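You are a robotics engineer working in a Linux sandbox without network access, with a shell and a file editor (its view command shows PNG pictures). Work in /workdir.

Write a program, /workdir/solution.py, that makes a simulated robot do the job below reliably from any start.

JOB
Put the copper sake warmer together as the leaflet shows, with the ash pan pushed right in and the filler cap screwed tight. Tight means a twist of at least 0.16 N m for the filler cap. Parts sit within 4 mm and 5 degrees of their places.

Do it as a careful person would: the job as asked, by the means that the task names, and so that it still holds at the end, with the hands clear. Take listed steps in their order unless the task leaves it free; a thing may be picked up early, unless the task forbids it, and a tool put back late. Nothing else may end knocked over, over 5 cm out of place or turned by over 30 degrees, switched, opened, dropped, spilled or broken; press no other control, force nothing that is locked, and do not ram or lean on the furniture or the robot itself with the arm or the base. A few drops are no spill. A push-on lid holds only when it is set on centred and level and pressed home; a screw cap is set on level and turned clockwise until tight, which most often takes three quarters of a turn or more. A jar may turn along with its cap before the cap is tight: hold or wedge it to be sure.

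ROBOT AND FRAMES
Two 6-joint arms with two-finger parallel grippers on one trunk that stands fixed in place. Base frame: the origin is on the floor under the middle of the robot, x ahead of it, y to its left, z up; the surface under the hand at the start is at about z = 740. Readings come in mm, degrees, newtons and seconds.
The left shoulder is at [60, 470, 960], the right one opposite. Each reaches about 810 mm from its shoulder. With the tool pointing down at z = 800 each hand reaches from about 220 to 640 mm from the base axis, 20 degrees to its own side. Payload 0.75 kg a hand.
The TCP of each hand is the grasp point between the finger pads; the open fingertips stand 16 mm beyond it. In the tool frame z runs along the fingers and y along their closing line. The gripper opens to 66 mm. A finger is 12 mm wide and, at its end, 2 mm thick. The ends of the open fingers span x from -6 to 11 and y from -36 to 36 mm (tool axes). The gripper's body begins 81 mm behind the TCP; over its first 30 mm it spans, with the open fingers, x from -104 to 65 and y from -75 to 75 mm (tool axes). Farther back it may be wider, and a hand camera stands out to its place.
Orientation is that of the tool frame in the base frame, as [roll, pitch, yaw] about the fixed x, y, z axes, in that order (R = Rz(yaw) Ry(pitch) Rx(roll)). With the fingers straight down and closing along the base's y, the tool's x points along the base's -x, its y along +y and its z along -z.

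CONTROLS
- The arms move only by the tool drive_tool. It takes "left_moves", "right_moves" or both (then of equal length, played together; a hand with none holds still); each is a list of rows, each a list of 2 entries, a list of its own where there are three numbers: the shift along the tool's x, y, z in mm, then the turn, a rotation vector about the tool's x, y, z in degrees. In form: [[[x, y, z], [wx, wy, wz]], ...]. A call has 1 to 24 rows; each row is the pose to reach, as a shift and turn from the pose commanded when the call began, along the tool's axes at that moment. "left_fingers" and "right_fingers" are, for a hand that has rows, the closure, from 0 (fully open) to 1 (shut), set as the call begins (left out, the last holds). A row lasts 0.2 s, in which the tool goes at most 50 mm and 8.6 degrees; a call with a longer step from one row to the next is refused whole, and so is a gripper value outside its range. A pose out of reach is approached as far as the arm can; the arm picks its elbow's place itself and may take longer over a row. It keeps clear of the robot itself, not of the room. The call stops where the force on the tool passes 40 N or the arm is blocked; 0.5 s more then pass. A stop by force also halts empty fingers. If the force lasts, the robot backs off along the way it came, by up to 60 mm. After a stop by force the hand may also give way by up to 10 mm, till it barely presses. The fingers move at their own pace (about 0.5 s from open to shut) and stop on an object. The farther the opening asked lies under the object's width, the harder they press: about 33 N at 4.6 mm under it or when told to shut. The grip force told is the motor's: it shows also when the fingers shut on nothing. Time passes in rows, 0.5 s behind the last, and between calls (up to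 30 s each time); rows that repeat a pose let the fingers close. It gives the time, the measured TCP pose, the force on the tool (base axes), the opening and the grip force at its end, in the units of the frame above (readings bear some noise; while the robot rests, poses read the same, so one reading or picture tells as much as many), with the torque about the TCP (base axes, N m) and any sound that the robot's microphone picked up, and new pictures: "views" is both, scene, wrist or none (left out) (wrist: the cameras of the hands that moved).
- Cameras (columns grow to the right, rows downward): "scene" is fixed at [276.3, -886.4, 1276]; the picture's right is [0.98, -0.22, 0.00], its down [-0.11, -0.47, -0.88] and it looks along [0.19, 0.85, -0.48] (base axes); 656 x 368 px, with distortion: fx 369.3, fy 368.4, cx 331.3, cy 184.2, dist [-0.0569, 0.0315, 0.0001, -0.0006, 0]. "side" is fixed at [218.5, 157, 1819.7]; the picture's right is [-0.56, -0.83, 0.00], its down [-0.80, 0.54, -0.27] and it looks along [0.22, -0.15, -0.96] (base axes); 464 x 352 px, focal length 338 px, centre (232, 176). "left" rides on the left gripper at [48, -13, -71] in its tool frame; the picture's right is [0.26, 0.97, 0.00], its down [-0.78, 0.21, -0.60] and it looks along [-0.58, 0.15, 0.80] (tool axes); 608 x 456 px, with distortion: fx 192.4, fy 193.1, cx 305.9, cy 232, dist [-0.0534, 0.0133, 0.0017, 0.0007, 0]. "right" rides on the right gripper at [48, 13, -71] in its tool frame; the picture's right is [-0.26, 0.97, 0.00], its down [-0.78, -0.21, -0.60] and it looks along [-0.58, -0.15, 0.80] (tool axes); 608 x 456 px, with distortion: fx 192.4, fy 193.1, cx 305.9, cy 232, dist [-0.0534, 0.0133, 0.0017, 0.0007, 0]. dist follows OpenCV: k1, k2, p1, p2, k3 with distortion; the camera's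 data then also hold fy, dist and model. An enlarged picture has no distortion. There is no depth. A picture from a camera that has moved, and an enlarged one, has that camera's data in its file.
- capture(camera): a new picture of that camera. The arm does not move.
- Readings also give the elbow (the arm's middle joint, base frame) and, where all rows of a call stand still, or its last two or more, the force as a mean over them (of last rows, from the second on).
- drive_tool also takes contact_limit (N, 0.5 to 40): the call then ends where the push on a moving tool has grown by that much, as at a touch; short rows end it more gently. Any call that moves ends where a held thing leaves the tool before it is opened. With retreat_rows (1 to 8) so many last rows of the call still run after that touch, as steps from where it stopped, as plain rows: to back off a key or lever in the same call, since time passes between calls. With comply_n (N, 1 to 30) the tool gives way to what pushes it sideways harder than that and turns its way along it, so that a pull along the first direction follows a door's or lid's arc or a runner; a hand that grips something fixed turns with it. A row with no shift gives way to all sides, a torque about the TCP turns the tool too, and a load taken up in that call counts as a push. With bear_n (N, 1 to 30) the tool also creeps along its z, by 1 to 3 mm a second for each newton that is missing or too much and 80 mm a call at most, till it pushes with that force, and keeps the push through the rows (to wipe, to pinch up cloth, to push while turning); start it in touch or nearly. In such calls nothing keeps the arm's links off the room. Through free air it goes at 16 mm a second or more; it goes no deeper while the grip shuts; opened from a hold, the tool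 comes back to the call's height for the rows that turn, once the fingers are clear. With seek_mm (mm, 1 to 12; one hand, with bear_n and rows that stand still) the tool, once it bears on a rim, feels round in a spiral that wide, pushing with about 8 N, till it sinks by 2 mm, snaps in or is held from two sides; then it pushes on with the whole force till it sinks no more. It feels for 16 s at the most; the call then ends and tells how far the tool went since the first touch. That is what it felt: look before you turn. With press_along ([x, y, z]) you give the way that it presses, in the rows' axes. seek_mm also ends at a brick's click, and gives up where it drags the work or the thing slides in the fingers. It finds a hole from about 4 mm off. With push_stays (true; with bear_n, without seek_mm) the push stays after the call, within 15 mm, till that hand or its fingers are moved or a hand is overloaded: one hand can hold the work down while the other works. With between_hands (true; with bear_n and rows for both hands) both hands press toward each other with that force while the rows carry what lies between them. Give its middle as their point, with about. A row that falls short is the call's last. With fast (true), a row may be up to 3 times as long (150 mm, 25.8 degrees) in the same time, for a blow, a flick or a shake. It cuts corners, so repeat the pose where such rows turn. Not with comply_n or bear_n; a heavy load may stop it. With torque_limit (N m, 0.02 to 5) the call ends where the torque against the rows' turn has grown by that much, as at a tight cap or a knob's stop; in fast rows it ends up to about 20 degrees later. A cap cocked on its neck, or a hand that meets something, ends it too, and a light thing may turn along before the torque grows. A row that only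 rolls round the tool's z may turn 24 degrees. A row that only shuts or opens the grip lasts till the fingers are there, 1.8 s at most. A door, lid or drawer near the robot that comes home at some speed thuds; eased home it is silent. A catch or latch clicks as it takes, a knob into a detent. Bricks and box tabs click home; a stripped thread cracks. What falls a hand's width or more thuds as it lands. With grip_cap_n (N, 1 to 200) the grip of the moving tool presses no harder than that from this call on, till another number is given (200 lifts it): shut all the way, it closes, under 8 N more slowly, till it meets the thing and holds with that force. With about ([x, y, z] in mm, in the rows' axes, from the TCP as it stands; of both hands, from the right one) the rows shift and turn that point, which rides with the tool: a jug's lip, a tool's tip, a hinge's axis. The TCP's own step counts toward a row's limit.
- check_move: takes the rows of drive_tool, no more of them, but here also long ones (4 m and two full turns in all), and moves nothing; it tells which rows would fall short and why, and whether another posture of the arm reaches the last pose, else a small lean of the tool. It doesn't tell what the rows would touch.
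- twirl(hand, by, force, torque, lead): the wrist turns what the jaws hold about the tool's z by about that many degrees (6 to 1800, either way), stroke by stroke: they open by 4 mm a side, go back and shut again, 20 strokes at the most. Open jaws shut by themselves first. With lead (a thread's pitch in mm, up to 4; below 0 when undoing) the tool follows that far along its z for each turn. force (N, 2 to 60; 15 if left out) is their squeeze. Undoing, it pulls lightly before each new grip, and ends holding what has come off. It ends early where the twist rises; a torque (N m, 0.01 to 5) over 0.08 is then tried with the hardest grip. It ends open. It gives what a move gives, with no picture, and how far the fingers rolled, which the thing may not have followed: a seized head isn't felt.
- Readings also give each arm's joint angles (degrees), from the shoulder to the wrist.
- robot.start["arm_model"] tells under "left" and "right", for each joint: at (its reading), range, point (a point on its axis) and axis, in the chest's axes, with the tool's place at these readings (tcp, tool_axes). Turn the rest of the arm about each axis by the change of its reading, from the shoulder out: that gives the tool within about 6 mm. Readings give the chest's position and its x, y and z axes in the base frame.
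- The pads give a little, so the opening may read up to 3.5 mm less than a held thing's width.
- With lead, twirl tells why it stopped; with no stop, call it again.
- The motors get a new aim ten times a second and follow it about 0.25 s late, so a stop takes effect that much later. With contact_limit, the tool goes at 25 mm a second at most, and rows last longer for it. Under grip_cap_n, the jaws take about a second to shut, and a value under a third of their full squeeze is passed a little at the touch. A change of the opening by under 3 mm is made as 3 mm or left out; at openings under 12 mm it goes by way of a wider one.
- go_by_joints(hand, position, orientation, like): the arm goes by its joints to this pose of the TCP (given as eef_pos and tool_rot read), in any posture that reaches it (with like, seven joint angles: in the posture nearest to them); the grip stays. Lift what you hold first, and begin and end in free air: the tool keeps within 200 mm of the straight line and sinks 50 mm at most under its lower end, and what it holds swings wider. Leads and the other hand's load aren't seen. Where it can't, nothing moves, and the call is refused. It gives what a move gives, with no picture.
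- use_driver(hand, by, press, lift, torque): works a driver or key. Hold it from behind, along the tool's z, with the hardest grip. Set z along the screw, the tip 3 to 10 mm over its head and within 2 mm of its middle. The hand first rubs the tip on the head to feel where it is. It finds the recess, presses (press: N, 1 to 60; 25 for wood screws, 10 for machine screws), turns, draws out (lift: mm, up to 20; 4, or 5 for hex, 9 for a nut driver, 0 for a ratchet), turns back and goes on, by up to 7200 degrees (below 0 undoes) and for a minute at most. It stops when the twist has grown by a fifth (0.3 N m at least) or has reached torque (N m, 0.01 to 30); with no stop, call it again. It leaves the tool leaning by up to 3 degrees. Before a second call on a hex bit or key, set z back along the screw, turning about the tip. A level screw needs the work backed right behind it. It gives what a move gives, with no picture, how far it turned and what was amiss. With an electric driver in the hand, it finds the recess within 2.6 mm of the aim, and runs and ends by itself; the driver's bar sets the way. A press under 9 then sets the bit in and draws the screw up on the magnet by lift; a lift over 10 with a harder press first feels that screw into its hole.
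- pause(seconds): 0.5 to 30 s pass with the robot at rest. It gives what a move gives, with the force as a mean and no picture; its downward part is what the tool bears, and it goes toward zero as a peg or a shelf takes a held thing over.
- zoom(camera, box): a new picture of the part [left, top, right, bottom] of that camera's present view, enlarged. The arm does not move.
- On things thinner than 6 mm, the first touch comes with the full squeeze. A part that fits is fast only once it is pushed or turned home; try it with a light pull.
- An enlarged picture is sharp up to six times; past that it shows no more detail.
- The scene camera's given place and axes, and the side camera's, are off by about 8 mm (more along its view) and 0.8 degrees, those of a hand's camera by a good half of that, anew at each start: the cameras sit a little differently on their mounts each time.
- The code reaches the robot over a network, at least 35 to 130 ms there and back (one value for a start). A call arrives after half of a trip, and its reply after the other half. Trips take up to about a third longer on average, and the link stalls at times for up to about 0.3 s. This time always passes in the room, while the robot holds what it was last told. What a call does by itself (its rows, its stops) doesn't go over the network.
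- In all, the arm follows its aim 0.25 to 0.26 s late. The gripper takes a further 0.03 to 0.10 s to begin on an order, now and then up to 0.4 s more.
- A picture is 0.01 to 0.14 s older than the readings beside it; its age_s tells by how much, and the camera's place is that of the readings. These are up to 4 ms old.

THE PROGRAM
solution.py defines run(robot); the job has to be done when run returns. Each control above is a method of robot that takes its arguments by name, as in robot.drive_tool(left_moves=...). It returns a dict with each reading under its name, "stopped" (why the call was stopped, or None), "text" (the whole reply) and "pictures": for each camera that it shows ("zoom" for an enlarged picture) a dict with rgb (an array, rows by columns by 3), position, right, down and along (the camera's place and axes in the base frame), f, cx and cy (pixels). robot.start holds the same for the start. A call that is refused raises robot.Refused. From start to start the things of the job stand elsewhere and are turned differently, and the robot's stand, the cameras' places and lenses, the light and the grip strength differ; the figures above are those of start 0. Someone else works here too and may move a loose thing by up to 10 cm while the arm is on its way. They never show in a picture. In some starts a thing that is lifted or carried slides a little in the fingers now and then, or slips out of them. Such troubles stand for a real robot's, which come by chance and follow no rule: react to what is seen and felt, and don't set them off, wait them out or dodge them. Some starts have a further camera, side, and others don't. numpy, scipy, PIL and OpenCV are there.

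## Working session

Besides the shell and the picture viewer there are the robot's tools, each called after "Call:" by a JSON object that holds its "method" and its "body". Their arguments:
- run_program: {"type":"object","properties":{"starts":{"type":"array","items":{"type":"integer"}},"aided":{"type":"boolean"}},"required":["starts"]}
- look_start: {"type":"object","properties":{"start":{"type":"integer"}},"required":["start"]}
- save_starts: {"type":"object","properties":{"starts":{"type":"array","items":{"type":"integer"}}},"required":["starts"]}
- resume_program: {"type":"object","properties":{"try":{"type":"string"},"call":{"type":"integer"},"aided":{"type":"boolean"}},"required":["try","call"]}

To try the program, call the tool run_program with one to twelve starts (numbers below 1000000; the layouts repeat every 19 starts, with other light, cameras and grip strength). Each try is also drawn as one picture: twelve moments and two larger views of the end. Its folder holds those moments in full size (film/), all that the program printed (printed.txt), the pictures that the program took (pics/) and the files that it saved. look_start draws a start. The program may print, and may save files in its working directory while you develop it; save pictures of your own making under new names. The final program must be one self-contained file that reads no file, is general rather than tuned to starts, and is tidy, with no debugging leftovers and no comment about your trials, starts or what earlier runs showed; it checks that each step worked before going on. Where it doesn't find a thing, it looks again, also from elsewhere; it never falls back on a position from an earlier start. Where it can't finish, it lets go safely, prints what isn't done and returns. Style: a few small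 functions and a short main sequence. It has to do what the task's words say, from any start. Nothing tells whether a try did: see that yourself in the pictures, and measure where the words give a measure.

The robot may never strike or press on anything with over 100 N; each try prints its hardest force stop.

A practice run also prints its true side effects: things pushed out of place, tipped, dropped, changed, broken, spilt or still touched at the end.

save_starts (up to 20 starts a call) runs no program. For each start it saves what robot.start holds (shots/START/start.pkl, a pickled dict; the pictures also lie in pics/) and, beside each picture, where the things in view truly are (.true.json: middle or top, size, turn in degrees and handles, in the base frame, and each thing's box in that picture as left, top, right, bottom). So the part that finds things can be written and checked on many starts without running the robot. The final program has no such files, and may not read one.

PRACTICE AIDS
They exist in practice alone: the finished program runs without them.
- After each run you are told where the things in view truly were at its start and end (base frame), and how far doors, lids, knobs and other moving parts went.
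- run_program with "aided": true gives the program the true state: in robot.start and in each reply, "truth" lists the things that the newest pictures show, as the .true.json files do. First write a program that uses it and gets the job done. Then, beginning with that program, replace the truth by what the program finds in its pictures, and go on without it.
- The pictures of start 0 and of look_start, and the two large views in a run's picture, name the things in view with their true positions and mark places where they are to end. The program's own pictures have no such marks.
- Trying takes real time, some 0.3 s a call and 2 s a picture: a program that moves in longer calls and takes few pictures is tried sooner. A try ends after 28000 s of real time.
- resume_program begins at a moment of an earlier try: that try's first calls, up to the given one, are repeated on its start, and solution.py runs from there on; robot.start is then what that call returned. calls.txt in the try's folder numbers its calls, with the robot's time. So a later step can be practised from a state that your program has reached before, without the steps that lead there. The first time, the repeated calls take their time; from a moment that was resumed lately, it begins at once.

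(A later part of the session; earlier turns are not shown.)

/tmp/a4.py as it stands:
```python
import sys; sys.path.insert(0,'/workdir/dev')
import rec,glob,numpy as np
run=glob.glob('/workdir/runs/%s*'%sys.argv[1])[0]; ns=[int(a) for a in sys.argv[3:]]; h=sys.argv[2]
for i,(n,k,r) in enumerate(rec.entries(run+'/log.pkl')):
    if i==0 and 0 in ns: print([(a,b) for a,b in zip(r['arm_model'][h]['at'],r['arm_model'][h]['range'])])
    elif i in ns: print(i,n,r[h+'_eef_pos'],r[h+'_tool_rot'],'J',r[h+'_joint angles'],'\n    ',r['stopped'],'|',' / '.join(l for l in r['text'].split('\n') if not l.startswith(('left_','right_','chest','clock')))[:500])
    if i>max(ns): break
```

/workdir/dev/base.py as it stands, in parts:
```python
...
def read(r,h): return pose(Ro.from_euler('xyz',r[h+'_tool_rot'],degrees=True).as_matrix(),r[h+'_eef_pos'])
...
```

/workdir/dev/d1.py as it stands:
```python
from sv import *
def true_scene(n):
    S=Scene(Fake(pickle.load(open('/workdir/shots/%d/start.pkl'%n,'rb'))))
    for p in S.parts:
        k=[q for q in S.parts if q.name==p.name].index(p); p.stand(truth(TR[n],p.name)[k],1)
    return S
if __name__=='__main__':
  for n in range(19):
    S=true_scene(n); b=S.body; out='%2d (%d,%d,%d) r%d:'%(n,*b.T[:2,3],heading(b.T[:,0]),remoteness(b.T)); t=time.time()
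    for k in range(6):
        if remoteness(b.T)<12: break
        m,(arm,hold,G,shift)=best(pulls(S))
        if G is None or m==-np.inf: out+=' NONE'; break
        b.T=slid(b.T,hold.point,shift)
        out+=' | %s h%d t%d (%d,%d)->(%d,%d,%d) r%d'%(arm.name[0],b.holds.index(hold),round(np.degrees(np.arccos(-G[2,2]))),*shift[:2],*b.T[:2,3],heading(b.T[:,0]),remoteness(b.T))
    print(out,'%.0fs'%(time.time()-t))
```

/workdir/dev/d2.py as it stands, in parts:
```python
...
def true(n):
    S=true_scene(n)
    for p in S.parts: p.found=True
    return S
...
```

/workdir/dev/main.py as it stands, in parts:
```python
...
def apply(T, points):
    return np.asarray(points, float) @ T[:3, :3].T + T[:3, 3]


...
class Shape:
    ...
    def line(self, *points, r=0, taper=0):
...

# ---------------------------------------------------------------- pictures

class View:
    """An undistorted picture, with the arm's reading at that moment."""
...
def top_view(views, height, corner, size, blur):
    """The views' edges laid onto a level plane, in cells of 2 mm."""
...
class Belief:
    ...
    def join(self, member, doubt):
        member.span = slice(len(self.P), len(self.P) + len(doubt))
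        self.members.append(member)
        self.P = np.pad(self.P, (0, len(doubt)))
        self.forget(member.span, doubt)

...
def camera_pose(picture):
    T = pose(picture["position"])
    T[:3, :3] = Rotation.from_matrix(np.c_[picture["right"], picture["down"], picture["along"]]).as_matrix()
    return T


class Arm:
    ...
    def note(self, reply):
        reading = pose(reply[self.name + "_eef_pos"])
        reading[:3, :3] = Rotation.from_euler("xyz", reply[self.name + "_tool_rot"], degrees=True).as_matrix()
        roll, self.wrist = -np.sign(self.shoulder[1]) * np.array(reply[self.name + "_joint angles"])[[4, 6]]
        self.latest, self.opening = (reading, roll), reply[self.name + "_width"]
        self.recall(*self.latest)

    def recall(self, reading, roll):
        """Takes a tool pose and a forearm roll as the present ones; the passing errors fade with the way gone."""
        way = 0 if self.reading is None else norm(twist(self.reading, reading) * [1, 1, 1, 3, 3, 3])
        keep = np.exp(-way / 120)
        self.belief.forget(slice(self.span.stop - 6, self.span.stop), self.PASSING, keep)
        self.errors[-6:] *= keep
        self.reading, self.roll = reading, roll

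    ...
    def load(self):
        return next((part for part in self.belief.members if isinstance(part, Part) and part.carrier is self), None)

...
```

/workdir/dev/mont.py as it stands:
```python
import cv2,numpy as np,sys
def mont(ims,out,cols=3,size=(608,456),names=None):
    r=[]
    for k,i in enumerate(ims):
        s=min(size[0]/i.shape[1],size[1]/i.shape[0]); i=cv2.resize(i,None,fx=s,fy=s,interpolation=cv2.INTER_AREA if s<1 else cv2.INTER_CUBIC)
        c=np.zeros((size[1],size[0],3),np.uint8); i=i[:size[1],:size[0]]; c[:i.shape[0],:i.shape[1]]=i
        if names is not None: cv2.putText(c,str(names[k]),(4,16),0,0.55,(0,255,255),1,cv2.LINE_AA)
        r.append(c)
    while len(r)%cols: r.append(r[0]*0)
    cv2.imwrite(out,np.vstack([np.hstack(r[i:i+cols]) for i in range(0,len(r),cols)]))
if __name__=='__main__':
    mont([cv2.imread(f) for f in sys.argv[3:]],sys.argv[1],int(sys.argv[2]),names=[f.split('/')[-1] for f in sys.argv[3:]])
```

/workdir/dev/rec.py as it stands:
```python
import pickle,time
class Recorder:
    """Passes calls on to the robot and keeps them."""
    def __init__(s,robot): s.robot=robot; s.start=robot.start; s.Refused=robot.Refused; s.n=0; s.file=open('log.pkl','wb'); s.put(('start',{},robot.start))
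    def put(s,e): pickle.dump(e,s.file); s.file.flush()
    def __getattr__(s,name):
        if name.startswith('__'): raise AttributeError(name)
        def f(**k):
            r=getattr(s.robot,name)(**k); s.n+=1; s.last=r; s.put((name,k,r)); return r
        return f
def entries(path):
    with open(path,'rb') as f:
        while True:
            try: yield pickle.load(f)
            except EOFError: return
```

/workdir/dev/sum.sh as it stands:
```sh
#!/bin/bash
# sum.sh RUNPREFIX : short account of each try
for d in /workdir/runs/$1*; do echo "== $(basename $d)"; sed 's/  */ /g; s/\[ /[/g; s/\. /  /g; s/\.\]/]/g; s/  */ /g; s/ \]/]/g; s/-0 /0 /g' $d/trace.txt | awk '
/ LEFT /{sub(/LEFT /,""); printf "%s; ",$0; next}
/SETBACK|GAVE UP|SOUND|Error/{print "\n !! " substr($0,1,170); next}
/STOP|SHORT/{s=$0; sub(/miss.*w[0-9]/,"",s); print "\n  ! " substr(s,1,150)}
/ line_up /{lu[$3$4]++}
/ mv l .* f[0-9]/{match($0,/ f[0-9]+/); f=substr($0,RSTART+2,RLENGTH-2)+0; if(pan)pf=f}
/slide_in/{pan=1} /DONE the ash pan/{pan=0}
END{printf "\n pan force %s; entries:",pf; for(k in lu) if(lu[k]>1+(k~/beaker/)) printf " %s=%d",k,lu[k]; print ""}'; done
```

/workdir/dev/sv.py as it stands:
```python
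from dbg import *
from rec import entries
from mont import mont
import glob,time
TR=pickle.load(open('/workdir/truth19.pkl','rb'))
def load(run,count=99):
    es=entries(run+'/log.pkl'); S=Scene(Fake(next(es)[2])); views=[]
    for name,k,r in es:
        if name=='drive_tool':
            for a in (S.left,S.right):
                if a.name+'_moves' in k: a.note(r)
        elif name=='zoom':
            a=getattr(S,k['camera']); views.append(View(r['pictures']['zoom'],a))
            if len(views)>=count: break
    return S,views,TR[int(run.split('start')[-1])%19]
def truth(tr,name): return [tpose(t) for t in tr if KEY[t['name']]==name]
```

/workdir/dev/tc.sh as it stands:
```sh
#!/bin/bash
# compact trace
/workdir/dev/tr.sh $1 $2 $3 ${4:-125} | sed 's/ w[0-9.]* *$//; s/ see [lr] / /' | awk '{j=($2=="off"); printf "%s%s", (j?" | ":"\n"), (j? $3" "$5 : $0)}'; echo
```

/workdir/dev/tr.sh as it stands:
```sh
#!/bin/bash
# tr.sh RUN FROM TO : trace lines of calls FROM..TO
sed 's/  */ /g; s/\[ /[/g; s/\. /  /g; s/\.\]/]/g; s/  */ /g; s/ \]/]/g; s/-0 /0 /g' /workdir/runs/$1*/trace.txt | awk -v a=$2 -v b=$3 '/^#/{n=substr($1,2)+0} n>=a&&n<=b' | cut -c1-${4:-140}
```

```bash
cd /workdir && dev/sum.sh 051_ | grep -v '^$' | sed 's/; the commanded.*//' | grep -v '^#' | cut -c1-200; dev/tc.sh 051_start27 56 76 150
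```

```text
== 051_start27
 !! #71 SOUND heard: thud, thud
 !! #73 SETBACK the grill is not where it was
 !! #115 SETBACK the grill is not to be found
 !! #154 SETBACK the grill is not to be found
 !! #192 SETBACK the grill is not to be found
 !! #230 GAVE UP the body the grill is not to be found
 pan force ; entries:
== 051_start28
 pan force 9; entries: briquettefire=2
== 051_start29
 !! #57 SETBACK the ash pan is not where it was
  ! #198 mv l [-99 -20 -2] 0.1 f10 STOP ped in row 13 (left hand): the arm was blocked
 pan force 6; entries: briquettefire=2 firepot=3 thermometerbath=2
== 051_start30
 !! #42 SOUND heard: thud
  ! #42 mv l [1 -3 -132] .0 STOP ow 6 (left hand): the held thing left the tool
 !! #42 SETBACK the ash pan is not where it was
 pan force 6; entries: beakerbath=4 ashpan=2 firepot=2
== 051_start31
 pan force 9; entries: beakerbath=3
== 051_start32
  ! #127 mv l [-77 -23 -1] .7 f10 STOP ped in row 11 (left hand): the arm was blocked
  ! #128 mv l [-100 -42 -1] .3 f10 STOP ped in row 10 (left hand): the arm was blocked
  ! #147 mv l [-52 -32 1] .1 f10 STOP pped in row 9 (left hand): the arm was blocked
  ! #465 mv r [3 2 -1] 4.1 SHORT the arm is stretched
  ! #467 mv r [3 2 1] 3.8 SHORT the arm is stretched
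  ! #469 mv r [4 4 0] 3.8 SHORT the arm is stretched
  ! #471 mv r [4 5 -0] 3.8 SHORT the arm is stretched
  ! #473 mv r [5 8 4] 3.8 SHORT the arm is stretched
  ! #475 mv r [6 8 2] 3.8 SHORT the arm is stretched
  ! #477 mv r [6 8 2] 3.8 SHORT the arm is stretched
  ! #479 mv r [6 8 2] 3.5 SHORT the arm is stretched
  ! #481 mv r [7 10 0] 3.5 SHORT the arm is stretched
  ! #483 mv r [7 10 -0] 3.5 SHORT the arm is stretched
  ! #484 mv r [6 9 -8] 3.8 f2 SHORT the arm is stretched
  ! #487 mv r [18 33 5] 3.5 f4 STOP at 40 N (the readings are from after the stop)
  ! #489 mv r [22 32 13] 3.5 SHORT the arm is stretched
 !! #489 SETBACK the right arm does not get through
  ! #524 mv r [-4 8 -0] 3.5 SHORT the arm is stretched
  ! #526 mv r [-4 8 -0] 3.5 SHORT the arm is stretched
  ! #528 mv r [-2 8 -0] 3.5 SHORT the arm is stretched
  ! #530 mv r [2 7 0] 3.5 SHORT the arm is stretched
  ! #532 mv r [6 6 0] 3.5 SHORT the arm is stretched
  ! #534 mv r [7 7 0] 3.5 SHORT the arm is stretched
  ! #535 mv r [3 4 -3] 3.5 f2 SHORT the arm is stretched
  ! #536 mv r [7 9 -7] 3.5 f2 SHORT the arm is stretched
 !! #540 SETBACK the right arm does not get through
  ! #576 mv r [-3 6 -1] 3.5 SHORT the arm is stretched
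  ! #578 mv r [-1 6 1] 3.5 SHORT the arm is stretched
  ! #580 mv r [5 4 2] 3.5 SHORT the arm is stretched
  ! #582 mv r [6 4 2] 3.5 SHORT the arm is stretched
  ! #584 mv r [9 7 2] 3.5 SHORT the arm is stretched
  ! #585 mv r [5 4 -3] 3.5 f2 SHORT the arm is stretched
  ! #586 mv r [11 9 -4] 3.5 f2 SHORT the arm is stretched
 !! #593 SETBACK the right arm does not get through
  ! #628 mv r [-5 8 0] 3.5 STOP at 40 N (the readings are from after the stop)
 !! #628 SETBACK the right arm does not get through
  ! #638 mv r [-2 8 -0] 3.5 SHORT the arm is stretched
  ! #640 mv r [-1 8 1] 3.5 SHORT the arm is stretched
  ! #642 mv r [-1 8 1] 3.5 SHORT the arm is stretched
  ! #644 mv r [0 8 2] 3.5 SHORT the arm is stretched
  ! #646 mv r [3 8 3] 3.5 SHORT the arm is stretched
  ! #648 mv r [4 12 3] 3.5 SHORT the arm is stretched
  ! #650 mv r [4 15 3] 3.5 SHORT the arm is stretched
  ! #652 mv r [5 16 3] 3.5 SHORT the arm is stretched
  ! #653 mv r [2 8 -2] 3.5 f2 SHORT the arm is stretched
  ! #654 mv r [5 18 -4] 3.5 f2 SHORT the arm is stretched
  ! #662 mv r [25 10 -1] 3.5 SHORT the arm is stretched
  ! #664 mv r [18 6 -1] 3.5 SHORT the arm is stretched
  ! #666 mv r [18 6 -1] 3.5 SHORT the arm is stretched
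  ! #668 mv r [18 7 0] 3.5 SHORT the arm is stretched
  ! #670 mv r [16 10 -0] 3.5 SHORT the arm is stretched
  ! #672 mv r [15 10 -0] 3.5 SHORT the arm is stretched
  ! #674 mv r [15 9 0] 3.5 SHORT the arm is stretched
  ! #676 mv r [15 11 -0] 3.5 SHORT the arm is stretched
  ! #678 mv r [15 11 -0] 3.5 SHORT the arm is stretched
  ! #680 mv r [14 12 -0] 3.5 SHORT joint 2 at its end 
  ! #681 mv r [14 11 -5] 3.5 f2 SHORT the arm is stretched
  ! #682 mv r [12 16 -5] 3.5 f4 SHORT the arm is stretched
  ! #688 mv r [14 20 -4] 3.5 SHORT the arm is stretched
  ! #690 mv r [7 8 -2] 3.5 SHORT the arm is stretched
  ! #692 mv r [6 8 -2] 3.5 SHORT the arm is stretched
  ! #694 mv r [5 9 -0] 3.5 SHORT the arm is stretched
  ! #696 mv r [7 9 -1] 3.5 SHORT the arm is stretched
  ! #698 mv r [7 9 -1] 3.5 SHORT the arm is stretched
  ! #700 mv r [8 9 -1] 3.5 SHORT the arm is stretched
  ! #702 mv r [9 10 -1] 3.5 SHORT the arm is stretched
  ! #704 mv r [9 10 -0] 3.5 SHORT the arm is stretched
  ! #706 mv r [10 12 -1] 3.5 SHORT the arm is stretched
  ! #707 mv r [9 11 -6] 3.5 f2 SHORT the arm is stretched
  ! #714 mv r [15 15 -3] 3.5 SHORT the arm is stretched
  ! #716 mv r [11 10 -2] 3.5 SHORT the arm is stretched
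  ! #718 mv r [10 11 -2] 3.5 SHORT the arm is stretched
  ! #720 mv r [10 11 -2] 3.5 SHORT the arm is stretched
  ! #722 mv r [10 11 -2] 3.5 SHORT the arm is stretched
  ! #724 mv r [10 12 -0] 3.5 SHORT the arm is stretched
  ! #726 mv r [10 13 -1] 3.5 SHORT the arm is stretched
  ! #728 mv r [11 13 -1] 3.5 SHORT the arm is stretched
  ! #730 mv r [11 13 -1] 3.5 SHORT the arm is stretched
  ! #732 mv r [12 13 -1] 3.5 SHORT the arm is stretched
  ! #733 mv r [11 12 -6] 3.5 f2 SHORT the arm is stretched
  ! #740 mv r [16 17 -3] 3.5 SHORT the arm is stretched
  ! #742 mv r [11 12 -2] 3.5 SHORT the arm is stretched
  ! #744 mv r [11 12 -2] 3.5 SHORT the arm is stretched
  ! #746 mv r [10 13 -1] 3.5 SHORT the arm is stretched
  ! #748 mv r [11 13 -1] 3.5 SHORT the arm is stretched
  ! #750 mv r [11 14 -1] 3.5 SHORT the arm is stretched
  ! #752 mv r [12 14 -1] 3.5 SHORT the arm is stretched
  ! #754 mv r [12 14 -1] 3.5 SHORT the arm is stretched
  ! #756 mv r [12 14 -1] 3.5 SHORT joint 2 at its end 
  ! #758 mv r [13 15 -0] 3.5 SHORT the arm is stretched
  ! #759 mv r [13 15 -6] 3.5 f2 SHORT the arm is stretched
  ! #766 mv r [20 20 -4] 3.5 SHORT the arm is stretched
  ! #768 mv r [14 15 -2] 3.5 SHORT the arm is stretched
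  ! #770 mv r [14 15 -2] 3.5 SHORT the arm is stretched
  ! #772 mv r [14 15 -1] 3.5 SHORT the arm is stretched
  ! #774 mv r [14 16 -0] 3.5 SHORT the arm is stretched
  ! #776 mv r [13 17 -1] 3.5 SHORT joint 2 at its end 
  ! #778 mv r [13 18 -0] 3.5 SHORT joint 2 at its end 
  ! #780 mv r [13 18 -0] 3.5 SHORT the arm is stretched
  ! #782 mv r [15 18 -0] 3.5 SHORT the arm is stretched
  ! #784 mv r [15 18 -1] 3.5 SHORT the arm is stretched
  ! #785 mv r [14 18 -5] 3.5 f2 SHORT the arm is stretched
  ! #792 mv r [14 21 -4] 3.5 SHORT the arm is stretched
  ! #794 mv r [12 17 -4] 3.5 SHORT the arm is stretched
  ! #796 mv r [13 17 -4] 3.5 SHORT the arm is stretched
  ! #798 mv r [12 16 -3] 3.5 SHORT the arm is stretched
  ! #800 mv r [12 16 -2] 3.5 SHORT the arm is stretched
  ! #802 mv r [12 17 0] 3.5 SHORT the arm is stretched
  ! #804 mv r [12 17 0] 3.5 SHORT the arm is stretched
  ! #806 mv r [13 19 -0] 3.5 SHORT the arm is stretched
  ! #808 mv r [13 19 -0] 3.5 SHORT the arm is stretched
  ! #810 mv r [13 19 -0] 3.5 SHORT the arm is stretched
  ! #811 mv r [12 18 -5] 3.5 f2 SHORT the arm is stretched
  ! #818 mv r [19 19 -4] 3.5 SHORT the arm is stretched
  ! #820 mv r [12 13 -3] 3.5 SHORT the arm is stretched
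  ! #822 mv r [11 14 -2] 3.5 SHORT the arm is stretched
  ! #824 mv r [11 14 -2] 3.5 SHORT the arm is stretched
  ! #826 mv r [11 14 -2] 3.5 SHORT the arm is stretched
  ! #828 mv r [11 14 -2] 3.5 SHORT the arm is stretched
  ! #830 mv r [10 13 -1] 3.5 SHORT the arm is stretched
  ! #832 mv r [10 13 -1] 3.5 SHORT the arm is stretched
  ! #834 mv r [10 13 -1] 3.5 SHORT the arm is stretched
  ! #836 mv r [10 13 -1] 3.5 SHORT the arm is stretched
  ! #837 mv r [9 12 -6] 3.5 f2 SHORT the arm is stretched
 !! #842 GAVE UP the bath cover the bath cover does not go in
  ! #847 mv r [0 5 -18] 3.5 STOP at 41 N (the readings are from after the stop)
 !! #847 SETBACK the right arm does not get through
 pan force 12; entries: ashpan=3 bathcover=14 briquettefire=4
== 051_start33
 !! #470 SETBACK the beaker lid is not where it was
 pan force 9; entries: bathcover=2
== 051_start34
 pan force 7; entries: grillbody=3
== 051_start37
 !! #170 SETBACK the body is not where it was
 pan force 7; entries: beakerbath=3
== 051_start38
 !! #79 SETBACK the beaker lid is not where it was
  ! #141 mv r [0 0 60] .0 STOP w 7 (right hand): the held thing left the tool
 !! #141 SETBACK the filler cap is not where it was
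 pan force 12; entries:

#56 grill 0.90 n214 [-0.3 0.2 0.8 0.1 0.1 -0.1]
#57 mv l [0 4 -0] miss [-0.6 0.6 -2.3 -0.1 0.1 0.1] F [25 -10 -7]
#58 grill 0.91 n217 [-0.2 0.4 -0.1 0 0.1 -0]
#59 mv l [0 -12 -16] miss [1.3 1 4.8 -0.1 -0.4 0.1] F [-17 8 4]
#60 mv l [-1 -1 -5] miss [0.1 0 -2 0.1 -0.5 0.3] F [7 -3 2]
#61 grip 0 -> 53.1
#62 mv l [0 0 60] miss [0.2 -1.4 -2.5 0.3 0.6 -0.5] F [8 -3 -8]
#63 grill 0.86 n288 [-0.5 2.3 -0.4 0.2 0.5 -0.1]
#63 carry grill
#64 mv l [-15 10 100] miss [0.5 0.4 2.9 0 -0.2 0.3] F [-7 3 -0]
#65 mv l [-9 173 -1] miss [-2.5 -0.3 -0.2 -0.6 0.3 -0.3] F [14 -4 -3]
#66 mv l [-7 173 -1] miss [0.6 -0.7 1.1 -0.5 -0.1 0] F [-11 3 -2]
#67 mv l [-1 1 -135] miss [-0.3 1 0 0.3 -0.2 0.2] F [1 0 2]
#68 grill 0.88 n288 [0.1 0.2 0.1 0 0 0]
#69 mv l [1 -1 -26] miss [1.9 -1.2 1.9 -0.2 -0.1 0] F [-8 0 3]
#70 mv l [0 0 0] miss [1.8 -0.2 0.5 0 -0.1 -0.1] F [-10 2 3]
#71 SOUND heard: thud, thud
#71 grip 66 -> 66.0
#72 mv l [-16 -16 36] miss [0.9 0 0.9 -0.1 -0.3 0.1] F [11 -3 -7]
#73 grill 0.17/0.19/0.20 n314 NO
#73 SETBACK the grill is not where it was
#73 recover
#74 mv l [0 0 0] miss [0.3 -0.4 -0.7 0 0.2 -0.1] F [4 -1 -5]
#75 grip 66 -> 66.0
#76 mv l [-16 -16 36] miss [0.3 -0.1 0.7 0.1 -0.2 0.2] F [11 -4 -5]
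```

```bash
cd /workdir/dev && python3 mont.py /tmp/m.png 2 ../runs/051_start27/ov/068.jpg ../runs/051_start27/ov/073.jpg ../shots/8/pics/*scene*.png ../shots/8/pics/*left*.png; ls ../shots/8 ../shots/8/pics; python3 -c "
import json,glob
for f in glob.glob('/workdir/shots/8/pics/*scene*.true.json'): print(open(f).read()[:300])"; python3 -c "
import pickle
for t in pickle.load(open('/workdir/truth19.pkl','rb'))[8]: print(t['name'],end='; ')"
```

```text
../shots/8:
pics
start.pkl

../shots/8/pics:
000_left.json
000_left.png
000_left.true.json
000_right.json
000_right.png
000_right.true.json
000_scene.json
000_scene.png
000_scene.true.json
000_side.json
000_side.png
000_side.true.json
{"time_s": 0.0, "things": [{"name": "copper warmer body", "centre": [648.0, -162.0, 809.0], "size": [305.0, 140.0, 138.0], "yaw": -102.0, "tilt": 0, "foot_top_z": [740.0, 878.0], "box": [307, 123, 420, 223]}, {"name": "ash pan", "centre": [421.0, 64.0, 755.0], "size": [80.0, 147.0, 31.0], "yaw": -10
copper warmer body; ash pan; iron fire pot; charcoal briquette; snack grill; bath cover; tin beaker; beaker lid; tin beaker; beaker lid; sake thermometer; filler cap; 
```

View /tmp/m.png

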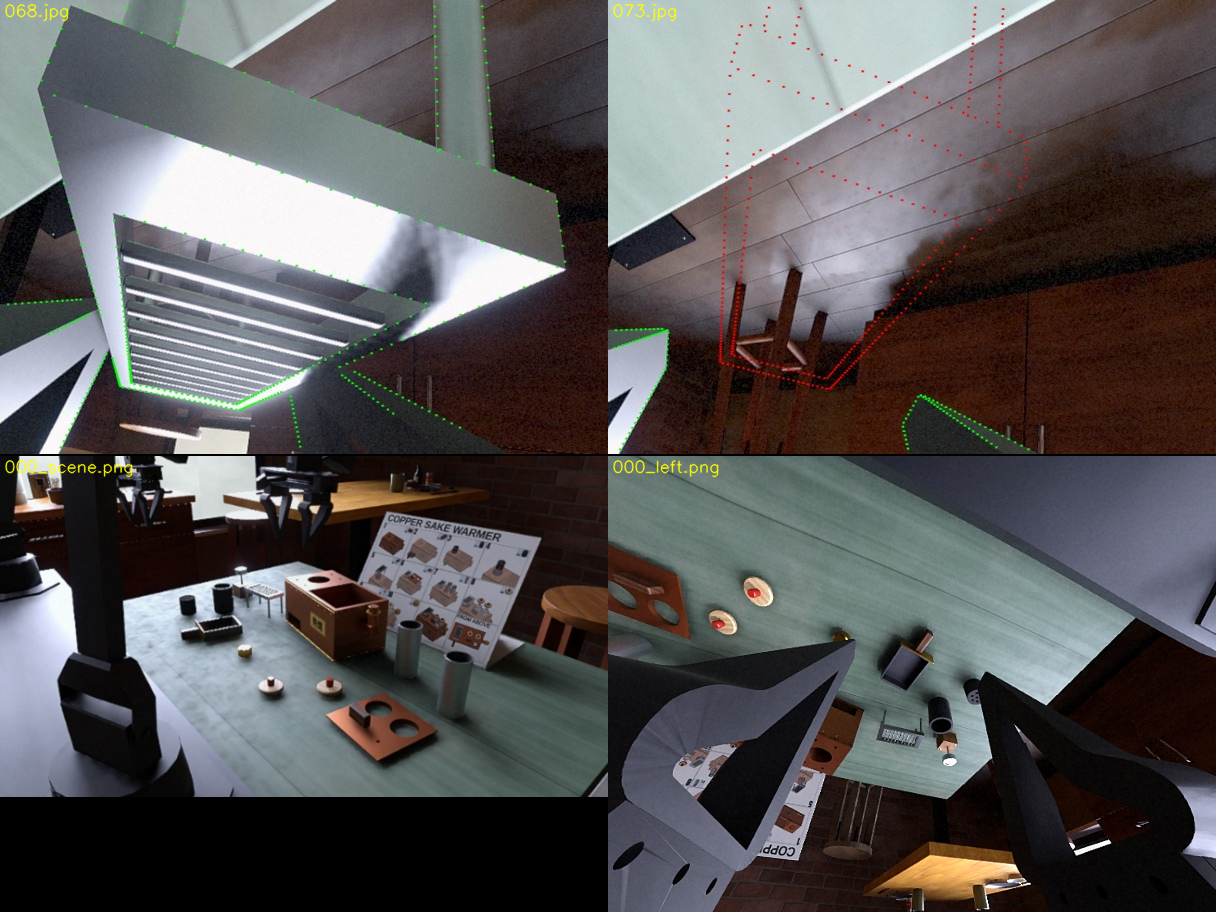

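```bash
cd /workdir/dev && cat > /tmp/t1.py <<'EOF'
import sys; sys.path.insert(0,'/workdir/dev')
from d1 import *
def rect(p):
    k=0.3; X,Y=np.meshgrid(np.arange(1150,50,-1/k),np.arange(1000,-1000,-1/k),indexing='ij')
    P=apply(inv(camera_pose(p)),np.stack([X,Y,0*X+740],-1)).reshape(-1,3)
    K=np.array([[p['f'],0,p['cx']],[0,p.get('fy',p['f']),p['cy']],[0,0,1]])
    u=cv2.projectPoints(P,np.zeros(3),np.zeros(3),K,np.array(p.get('dist',[0.]*5),float))[0].reshape(*X.shape,2); u[(P[:,2]<0.4*norm(P,axis=1)).reshape(X.shape)]=-9
    im=cv2.remap(p['rgb'][:,:,::-1].copy(),u.astype(np.float32),None,cv2.INTER_LINEAR); im=(255*(im/255.)**.6).astype(np.uint8)
    for y in range(-800,801,200): cv2.line(im,(int((1000-y)*k),0),(int((1000-y)*k),8),(0,0,255)); cv2.putText(im,str(y),(int((1000-y)*k)-12,20),0,.35,(0,255,255))
    for x in range(200,1001,200): cv2.line(im,(0,int((1150-x)*k)),(8,int((1150-x)*k)),(0,0,255)); cv2.putText(im,str(x),(10,int((1150-x)*k)+4),0,.35,(0,255,255))
    return im
rows=[]
for n in (8,0,5):
    s=pickle.load(open('/workdir/shots/%d/start.pkl'%n,'rb')); print(n,list(s['pictures']))
    rows.append(np.hstack([rect(s['pictures'][c]) for c in ('left','scene')]))
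cv2.imwrite('/tmp/m.png',np.vstack(rows))
for n in range(19):
    S=true_scene(n); c=np.vstack([p.corners for p in S.parts]); print(n,S.thermometer.T[1,3],c[:,:2].min(0).round(),c[:,:2].max(0).round())
EOF
python3 /tmp/t1.py
```

```text
8 ['scene', 'right', 'left', 'side']
0 ['scene', 'right', 'left', 'side']
5 ['scene', 'right', 'left', 'side']
0 354.0 [ 297. -454.] [648. 372.]
1 354.0 [ 321. -480.] [745. 372.]
2 354.0 [ 306. -473.] [777. 372.]
3 454.0 [ 320. -392.] [739. 472.]
4 354.0 [ 333. -477.] [765. 372.]
5 454.0 [ 312. -350.] [724. 476.]
6 354.0 [ 305. -443.] [769. 372.]
7 454.0 [ 341. -378.] [787. 472.]
8 254.0 [ 351. -536.] [748. 272.]
9 354.0 [ 343. -463.] [673. 372.]
10 454.0 [ 322. -365.] [719. 472.]
11 354.0 [ 346. -456.] [754. 372.]
12 354.0 [ 325. -473.] [758. 372.]
13 454.0 [ 307. -358.] [703. 472.]
14 354.0 [ 305. -441.] [733. 372.]
15 354.0 [ 327. -494.] [740. 372.]
16 354.0 [ 294. -481.] [700. 372.]
17 354.0 [ 332. -462.] [706. 372.]
18 354.0 [ 314. -468.] [684. 372.]
```

View /tmp/m.png

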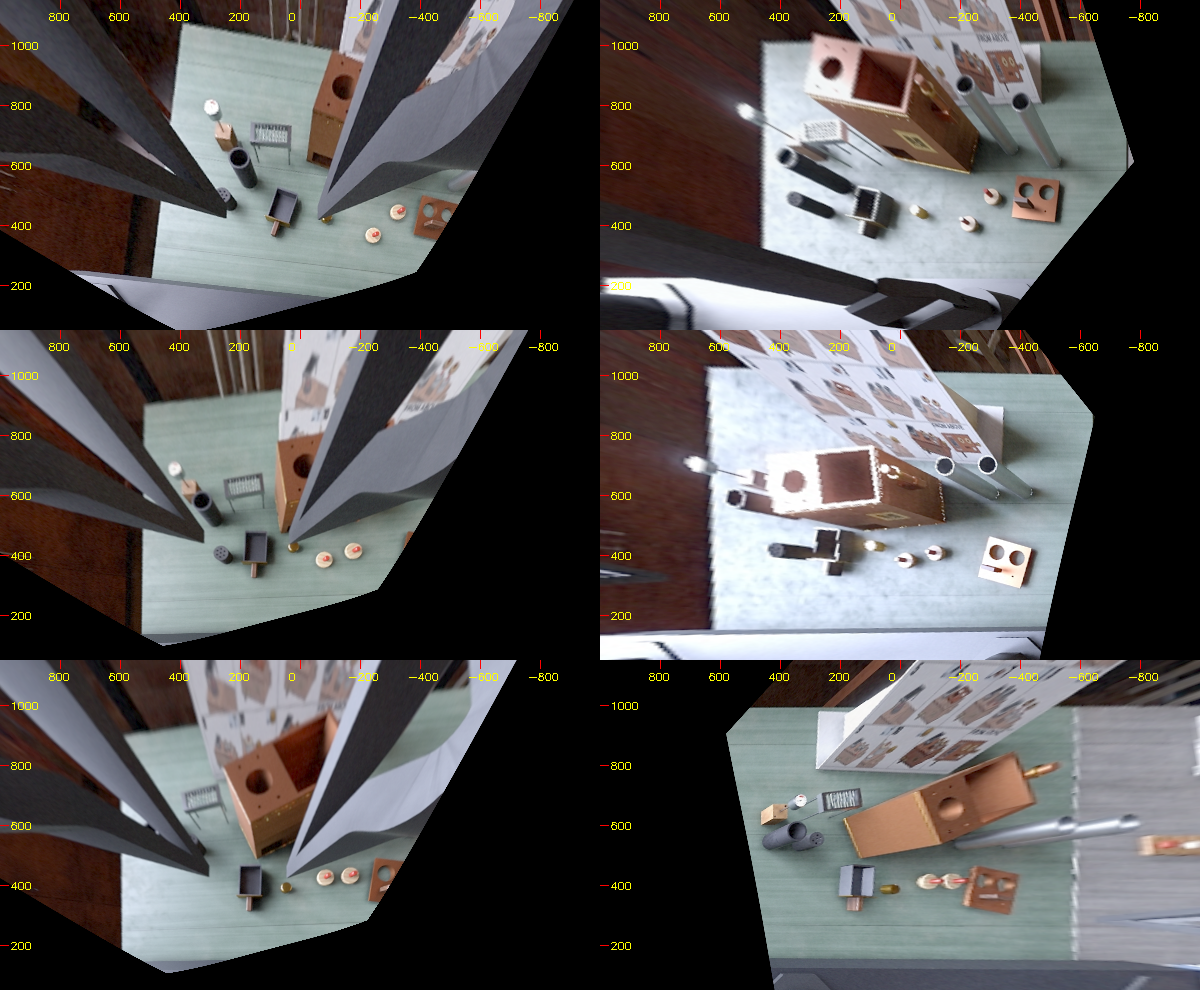

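```bash
cd /workdir/dev && cat > /tmp/t2.py <<'EOF'
import sys; sys.path.insert(0,'/workdir/dev')
from d1 import *
def survey_views(run):
    S,n=pickle.load(open(run+'/ck_1.pkl','rb')); views=[]; keep=[a.latest for a in S.arms]
    for i,(name,k,r) in enumerate(entries(run+'/log.pkl')):
        if i>n: break
        if name=='drive_tool':
            for a in S.arms: a.note(r)
        elif name=='zoom':
            a=getattr(S,k['camera']); pic=r['pictures']['zoom']; a.latest=camera_pose(pic)@inv(a.mount),a.roll; a.recall(*a.latest); views.append(View(pic,a))
    return S,views
if __name__=='__main__':
  ims=[]
  for run in sorted(glob.glob('/workdir/runs/05[01]*')):
    S,views=survey_views(run); out=[]
    for blur in (3,):
        f=top_view(views,TABLE,(260,-900),(170,900),blur); prof=-f[...,0].mean(1); y=-900+2*np.arange(900)
        c=np.vstack([p.corners for p in S.parts])[:,1]
        for side,m in ((1,y>c.max()),(-1,y<c.min())):
            p=prof*m; pk=[i for i in np.argsort(-p) if p[i]==p[max(0,i-10):i+10].max()][:3]; out.append(' '.join('%d:%.2f'%(y[i],p[i]) for i in pk))
    t=S.thermometer.T[1,3]; print(run[-11:],'exp %d %d |'%(t+186,t-1014),' | '.join(out))
    ims.append(np.clip(128-127*f[...,0].T[::-1,::-1],0,255).astype(np.uint8))
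  cv2.imwrite('/tmp/m.png',np.vstack(ims[:16:3]))
EOF
python3 /tmp/t2.py
```

```text
050_start23 exp 538 -661 | 546:0.62 654:0.18 698:0.17 | -654:0.25 252:-0.00 354:-0.00
050_start24 exp 641 -558 | 644:0.43 694:0.11 738:0.10 | -552:0.52 -352:0.04 336:-0.00
050_start25 exp 548 -651 | 558:0.54 650:0.22 700:0.14 | -650:0.25 -440:0.02 -774:0.00
050_start26 exp 643 -556 | 648:0.41 730:0.07 228:-0.00 | -552:0.48 -380:0.10 -796:0.00
050_start35 exp 544 -655 | 548:0.58 694:0.13 646:0.11 | -652:0.26 -482:0.14 356:-0.00
050_start36 exp 535 -664 | 546:0.59 592:0.31 624:0.25 | -656:0.22 266:-0.00 208:0.00
051_start27 exp 435 -764 | 450:0.69 532:0.21 666:0.20 | -750:0.06 -550:0.03 376:-0.00
051_start28 exp 542 -657 | 550:0.60 694:0.17 650:0.16 | -650:0.26 -474:0.21 358:-0.00
051_start29 exp 643 -556 | 646:0.30 730:0.07 154:-0.00 | -552:0.50 -792:0.00 370:-0.00
051_start30 exp 538 -661 | 552:0.56 608:0.33 638:0.27 | -656:0.27 254:-0.00 356:-0.00
051_start31 exp 544 -655 | 556:0.58 606:0.33 700:0.15 | -650:0.25 254:-0.00 356:0.00
051_start32 exp 639 -560 | 642:0.29 728:0.08 696:0.07 | -554:0.52 -362:0.08 358:-0.00
051_start33 exp 544 -655 | 558:0.60 606:0.27 634:0.23 | -652:0.27 -442:0.05 256:-0.00
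051_start34 exp 542 -657 | 552:0.62 650:0.22 698:0.16 | -650:0.21 256:-0.00 358:-0.00
051_start37 exp 538 -661 | 552:0.58 658:0.21 634:0.16 | -656:0.21 -484:0.17 -794:0.00
051_start38 exp 543 -656 | 552:0.55 648:0.21 694:0.15 | -644:0.28 -456:0.04 358:-0.00
```

View /tmp/m.png

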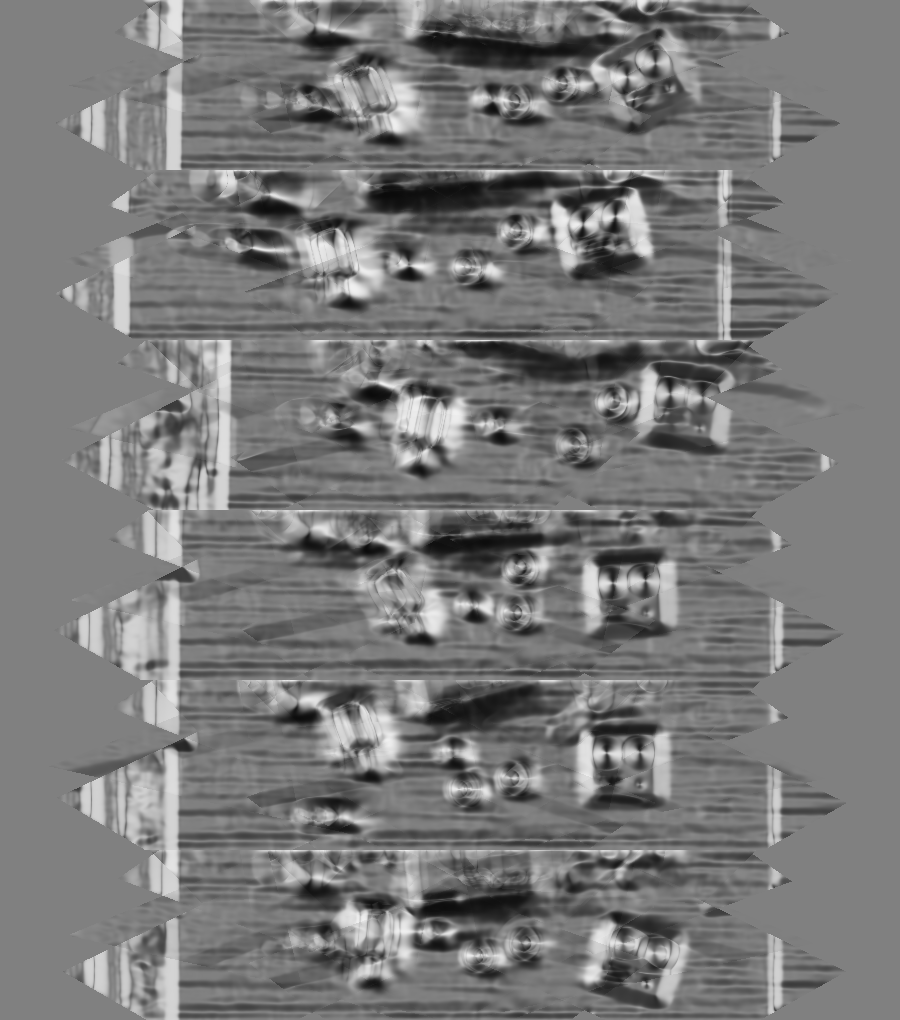

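```bash
cd /workdir && dev/tc.sh 051_start32 444 470 130 | grep -v "body 0\.\|body hid";  dev/tc.sh 051_start32 489 526 130 | grep -v "body 0\.\|body hid"; python3 /tmp/a4.py 051_start32 right 457 463 465 469 524 | cut -c1-300
```

```text
#444 mv r [3 -2 -1] miss [-2 2.4 1.4 0.6 0.1 -0.1] F [-13 -10 -3]
#445 bath cover 0.83 n283 [-0.3 0 -0.2 -0.1 0.8 -0.2] | 3.9 5.1
#446 mv r [3 -1 -1] miss [-1.7 2.4 0.9 0.1 -0.1 -0.2] F [-12 -11 -5]
#447 bath cover 0.78 n286 [-0.3 -0.2 -0.2 -0.3 0.9 -0.2] | 4.0 4.1
#448 mv r [3 -1 -1] miss [-1.5 2.2 1 0.5 0.2 -0.3] F [-7 -2 -2]
#449 bath cover 0.79 n291 [-0.3 -0.1 -0.2 -0.2 0.8 -0.2] | 4.0 4.5
#450 mv r [3 -1 -1] miss [-1.8 2.3 1.4 0.1 -0.1 -0.2] F [-12 -8 -4]
#451 bath cover 0.80 n291 [-0.4 -0.2 -0.3 -0.3 1 -0.2] | 4.0 5.1
#452 mv r [3 -1 -1] miss [-2.2 2.8 0.9 0.2 -0.3 0.1] F [-14 -7 -3]
#453 bath cover 0.83 n299 [-0.2 0 -0.2 -0.1 0.5 -0.1] | 3.7 4.2
#454 mv r [3 -2 -1] miss [-1.9 2.8 0.5 0.2 0 0] F [-11 -5 -3]
#455 bath cover 0.82 n303 [-0.2 -0.1 -0.2 -0.2 0.5 -0.1] | 3.7 3.3
#456 mv r [3 -2 -0] miss [-1.4 1.7 1.6 0.1 0 -0] F [-9 -2 -0]
#457 bath cover 0.38/0.80 n306 [-1 -0.2 -1.2 -0.7 2 -0.7] | 3.7 5.9
#458 mv r [2 -1 -1] miss [-1.8 1.1 1.2 0.5 -0.5 0.6] F [1 10 3]
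#459 mv r [2 -1 -6] miss [-1.6 1.6 0.9 0.1 -0.4 0.8] F [-3 7 4] w14.1 f2 
#460 mv r [-1 3 -1] miss [-0.1 -2.6 0.9 -0.4 -0.7 1.1] F [2 3 6] w14.1 f4 
#461 mv r [1 2 -1] miss [-1.9 -2.3 4.1 -0.5 -0.7 1.1] F [14 20 6] w13.8 f4 
#462 bath cover 0.79 n304 [-2.4 0.2 0.7 0.4 0.2 0] | 3.5 2.8
#463 mv r [3 -2 3] miss [-1.8 -0.4 1.1 0.1 -0.1 0.9] F [-6 3 0]
#463 line_up bath cover body
#464 bath cover 0.46/0.74 n308 [-2.6 -0.6 -1.7 -0.8 5 -1.1] | 2.5 11.0
#465 mv r [3 2 -1] miss [-2.8 -1.6 -2 4.3 -0.9 0.1] F [2 11 1] w14.1 SHORT the arm is stretched
#466 bath cover 0.70 n307 [-1.2 0.4 0.1 0.2 -1 0.3] | 3.3 4.9
#467 mv r [3 2 1] miss [-3.6 -5 0.1 1.8 -0.6 0.1] F [-3 7 2] w13.8 SHORT the arm is stretched
#468 bath cover 0.26/0.73 n309 [-3.4 -0.2 -0.1 -0.3 1.6 0.9] | 5.7 6.0
#469 mv r [4 4 0] miss [-3.5 -3.5 1 3.1 -0.9 1] F [-1 8 1] w13.8 SHORT the arm is stretched
#470 bath cover 0.70 n309 [-0.3 0 -0.1 0 0.4 -0] | 6.0 7.3

#489 mv r [22 32 13] miss [-17 -26.8 -13.2 -2.6 3.5 2.2] F [-15 -19 4] w13.5 SHORT the arm is stretched
#489 SETBACK the right arm does not get through
#489 recover
#489 draw_near
#489 seat bath cover body
#489 carry bath cover
#490 mv r [-18 -21 74] miss [0.9 3.6 -4.5 1.3 -1.2 -0.5] F [18 23 0]
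#491 mv r [-42 -199 5] miss [-4.1 0.1 2.9 1 -0.2 -0] F [10 8 -1]
#492 mv r [4 0 -169] miss [1.1 0.2 0.5 0.1 0 -0.2] F [-2 -1 0]
#493 bath cover 0.83 n307 [-1.2 0.1 1.9 1.1 4.9 1.1]
#494 mv r [1 2 -27] miss [2.9 8.5 5.2 0.8 -0.9 2] F [-9 -4 6]
#495 mv r [0 0 0] miss [0 0.1 -0.1 -0.1 0 -0] F [-8 -4 5]
#496 grip 34 -> 33.6
#497 mv r [0 6 45] miss [1.3 -5.8 -2.6 -0.5 0.3 -1.8] F [0 -1 -8]
#498 bath cover 0.81 n379 [0.8 0 0.1 -0.2 -0.2 0]
#498 take right bath cover tilt15 hd-180
#499 grip 34 -> 33.6
#500 mv r [0 0 159] miss [0.1 -0.2 -1.4 -0.1 0.1 0.1] F [1 0 -5]
#501 mv r [0 -1 1] miss [-1.1 -0.6 1.8 -0.1 0.1 -0.2] F [9 5 1]
#502 mv r [1 1 -144] miss [0.4 -0.3 -0.4 -0.1 0.4 -0.1] F [2 1 4]
#503 bath cover 0.87 n439 [0 -0.3 0.2 -0.2 -0.1 0.1]
#504 mv r [0 2 -37] miss [0.3 0.4 -0.5 0.2 -0.2 -0.3] F [2 0 4]
#505 bath cover 0.78 n165 [0.1 -0.8 0.2 0 0 0.1]
#506 mv r [2 7 -25] miss [1.2 1.7 1.7 -0.1 -0.2 0.1] F [-5 -3 4]
#507 mv r [-1 -2 -2] miss [-0.9 -0.3 -1.5 0.3 0.1 0.2] F [2 1 3]
#508 grip 0 -> 13.5
#509 mv r [0 0 60] miss [-1.1 -1.2 -3.5 -0.3 0.3 0.1] F [2 1 -10]
#510 bath cover 0.77 n264 [-1 -0.3 0.4 -0.2 0.5 0.2]
#510 carry bath cover
#511 mv r [0 0 137] miss [-0.5 -1.1 -0.3 -0.1 -0.2 -0.2] F [2 1 -9]
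#512 mv r [96 202 0] miss [0 0.8 -5.2 -0.7 0.5 0.3] F [-15 -14 -7]
#513 mv r [0 -1 -38] miss [0 -1.8 -2.7 -0.4 0.2 -0] F [17 16 -2]
#514 bath cover 0.82 n264 [0 -0.1 0 -0.2 -0.1 0]
#514 line_up bath cover body
#515 bath cover 0.80 n215 [0 0 0 0 0 -0] | 59.4 25.6
#516 mv r [-30 44 -13] miss [8 -5.5 3.1 -0.3 -0.2 -0.5] F [-12 -16 -1]
#517 bath cover 0.85 n262 [-0.1 0.1 -0.1 -0.2 0 0.3] | 10.5 13.9
#518 mv r [-8 6 -8] miss [8.2 -6.6 -0.3 -0.1 -0.4 -0.6] F [11 7 8]
#519 bath cover 0.38/0.84 n278 [-2.4 0.1 -1.4 -0.2 7.2 0.3] | 10.6 12.5
#520 mv r [-7 10 -0] miss [5.5 -4.8 5.1 -0.5 -0.2 -0.4] F [-15 -27 1]
#521 bath cover 0.50/0.77 n282 [-0.9 0.1 -0.6 -0.2 2.7 0.3] | 7.5 12.4
#522 mv r [-5 6 -5] miss [5.9 -5.2 0.3 0.1 -0.2 -0.4] F [-3 -16 5]
#523 bath cover 0.41/0.82 n297 [-1.9 0.1 -1.5 0 6.8 0.3] | 7.8 11.7
#524 mv r [-4 8 -0] miss [4.2 -7 0.2 5.4 -1.4 -0.3] F [-5 -17 2] w13.5 SHORT the arm is stretched
#525 bath cover 0.78 n299 [-0.3 0 -0.3 0.2 1.1 -0.1] | 8.2 11.7
#526 mv r [-4 8 -0] miss [2.6 -7.2 0.3 5.7 -1.9 -1.2] F [0 -11 4] w13.5 SHORT the arm is stretchedTraceback (most recent call last):
  File "/tmp/a4.py", line 6, in <module>
    elif i in ns: print(i,n,r[h+'_eef_pos'],r[h+'_tool_rot'],'J',r[h+'_joint angles'],'\n    ',r['stopped'],'|',' / '.join(l for l in r['text'].split('\n') if not l.startswith(('left_','right_','chest','clock')))[:500])
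                            ~^^^^^^^^^^^^^^
KeyError: 'right_eef_pos'
```

```bash
cd /workdir/dev && python3 mont.py /tmp/m.png 2 ../runs/051_start32/ov/{515,517,519,523}.jpg ../runs/051_start32/film/0[67]*.png; ../dev/tc.sh 051_start32 424 444 130
```

```text
#424 mv r [99 210 -1] miss [0 1.1 -6.9 -0.6 0.2 0.1] F [-16 -15 -6]
#425 mv r [0 -1 -33] miss [0.1 -0.6 -3 -0.4 0.4 0.1] F [19 19 -2]
#426 body 0.76 n80 [0.9 0 0 0 0 -0]
#426 bath cover 0.84 n285 [-0.1 -0.1 0 -0.3 0.1 0.1]
#426 line_up bath cover body
#427 body 0.79 n80 [-0.1 0.1 0.2 0 0.1 -0]
#427 bath cover 0.84 n244 [0 0 0 0 0 -0] | 41.1 25.9
#428 mv r [-20 37 -13] miss [1.9 0.9 4.3 0.3 -0.2 -0.2] F [-15 -17 -4]
#429 body hidden
#429 bath cover 0.87 n284 [0 0 0 0 0 -0] | 1.1 15.2
#430 mv r [-1 0 -8] miss [0.4 -1.3 -5.6 -0.4 0.2 -0.3] F [8 12 5]
#431 body 0.77 n34 [0.2 -0.2 -0.2 0 0 0]
#431 bath cover 0.88 n284 [0 0.1 0 0.1 -0.1 -0] | 3.0 1.5
#432 mv r [0 2 2] miss [0.7 0.2 -1.5 0 0 0.2] F [-3 -4 -3]
#433 body 0.75 n33 [0.1 -0.1 0 0 0 0]
#433 bath cover 0.88 n284 [0 0 0 0 -0.1 -0] | 0.7 1.0
#434 mv r [0 0 -3] miss [0.5 1 2.4 0.2 -0.2 0.2] F [12 13 6] w13.5 f2 
#435 mv r [-3 3 -2] miss [0.3 1.6 2 0.2 -0.7 0.1] F [-3 -12 1] w13.5 f4 
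#436 mv r [1 -3 -3] miss [0 0.7 -0.8 0 -0.4 0.1] F [11 7 -5] w13.5 f4 
#437 body 0.82 n18 [-0.3 0 -0.2 0 0 -0]
#437 bath cover 0.77 n280 [0.3 -0.4 0.7 -0.7 -0.6 0] | 1.7 -2.9
#438 mv r [3 -2 8] miss [-2.6 3.6 -3.3 0.2 0.1 0] F [-4 -4 -6]
#438 line_up bath cover body
#439 body hidden
#439 bath cover 0.85 n286 [-0.5 0.1 -0.5 0.4 1.3 -0.1] | 4.9 2.7
#440 mv r [3 -3 2] miss [-2.8 3.2 1.7 0.5 -0.2 0.4] F [-10 -9 -5]
#441 body hidden
#441 bath cover 0.84 n287 [-0.3 0 -0.3 0.2 0.7 -0.1] | 4.7 5.5
#442 mv r [4 -2 -1] miss [-2.3 2.8 1.9 0.2 0 0.1] F [-12 -12 -5]
#443 body hidden
#443 bath cover 0.78 n278 [-0.4 -0.2 -0.4 0 1.1 -0.2] | 3.9 5.1
#444 mv r [3 -2 -1] miss [-2 2.4 1.4 0.6 0.1 -0.1] F [-13 -10 -3]
```

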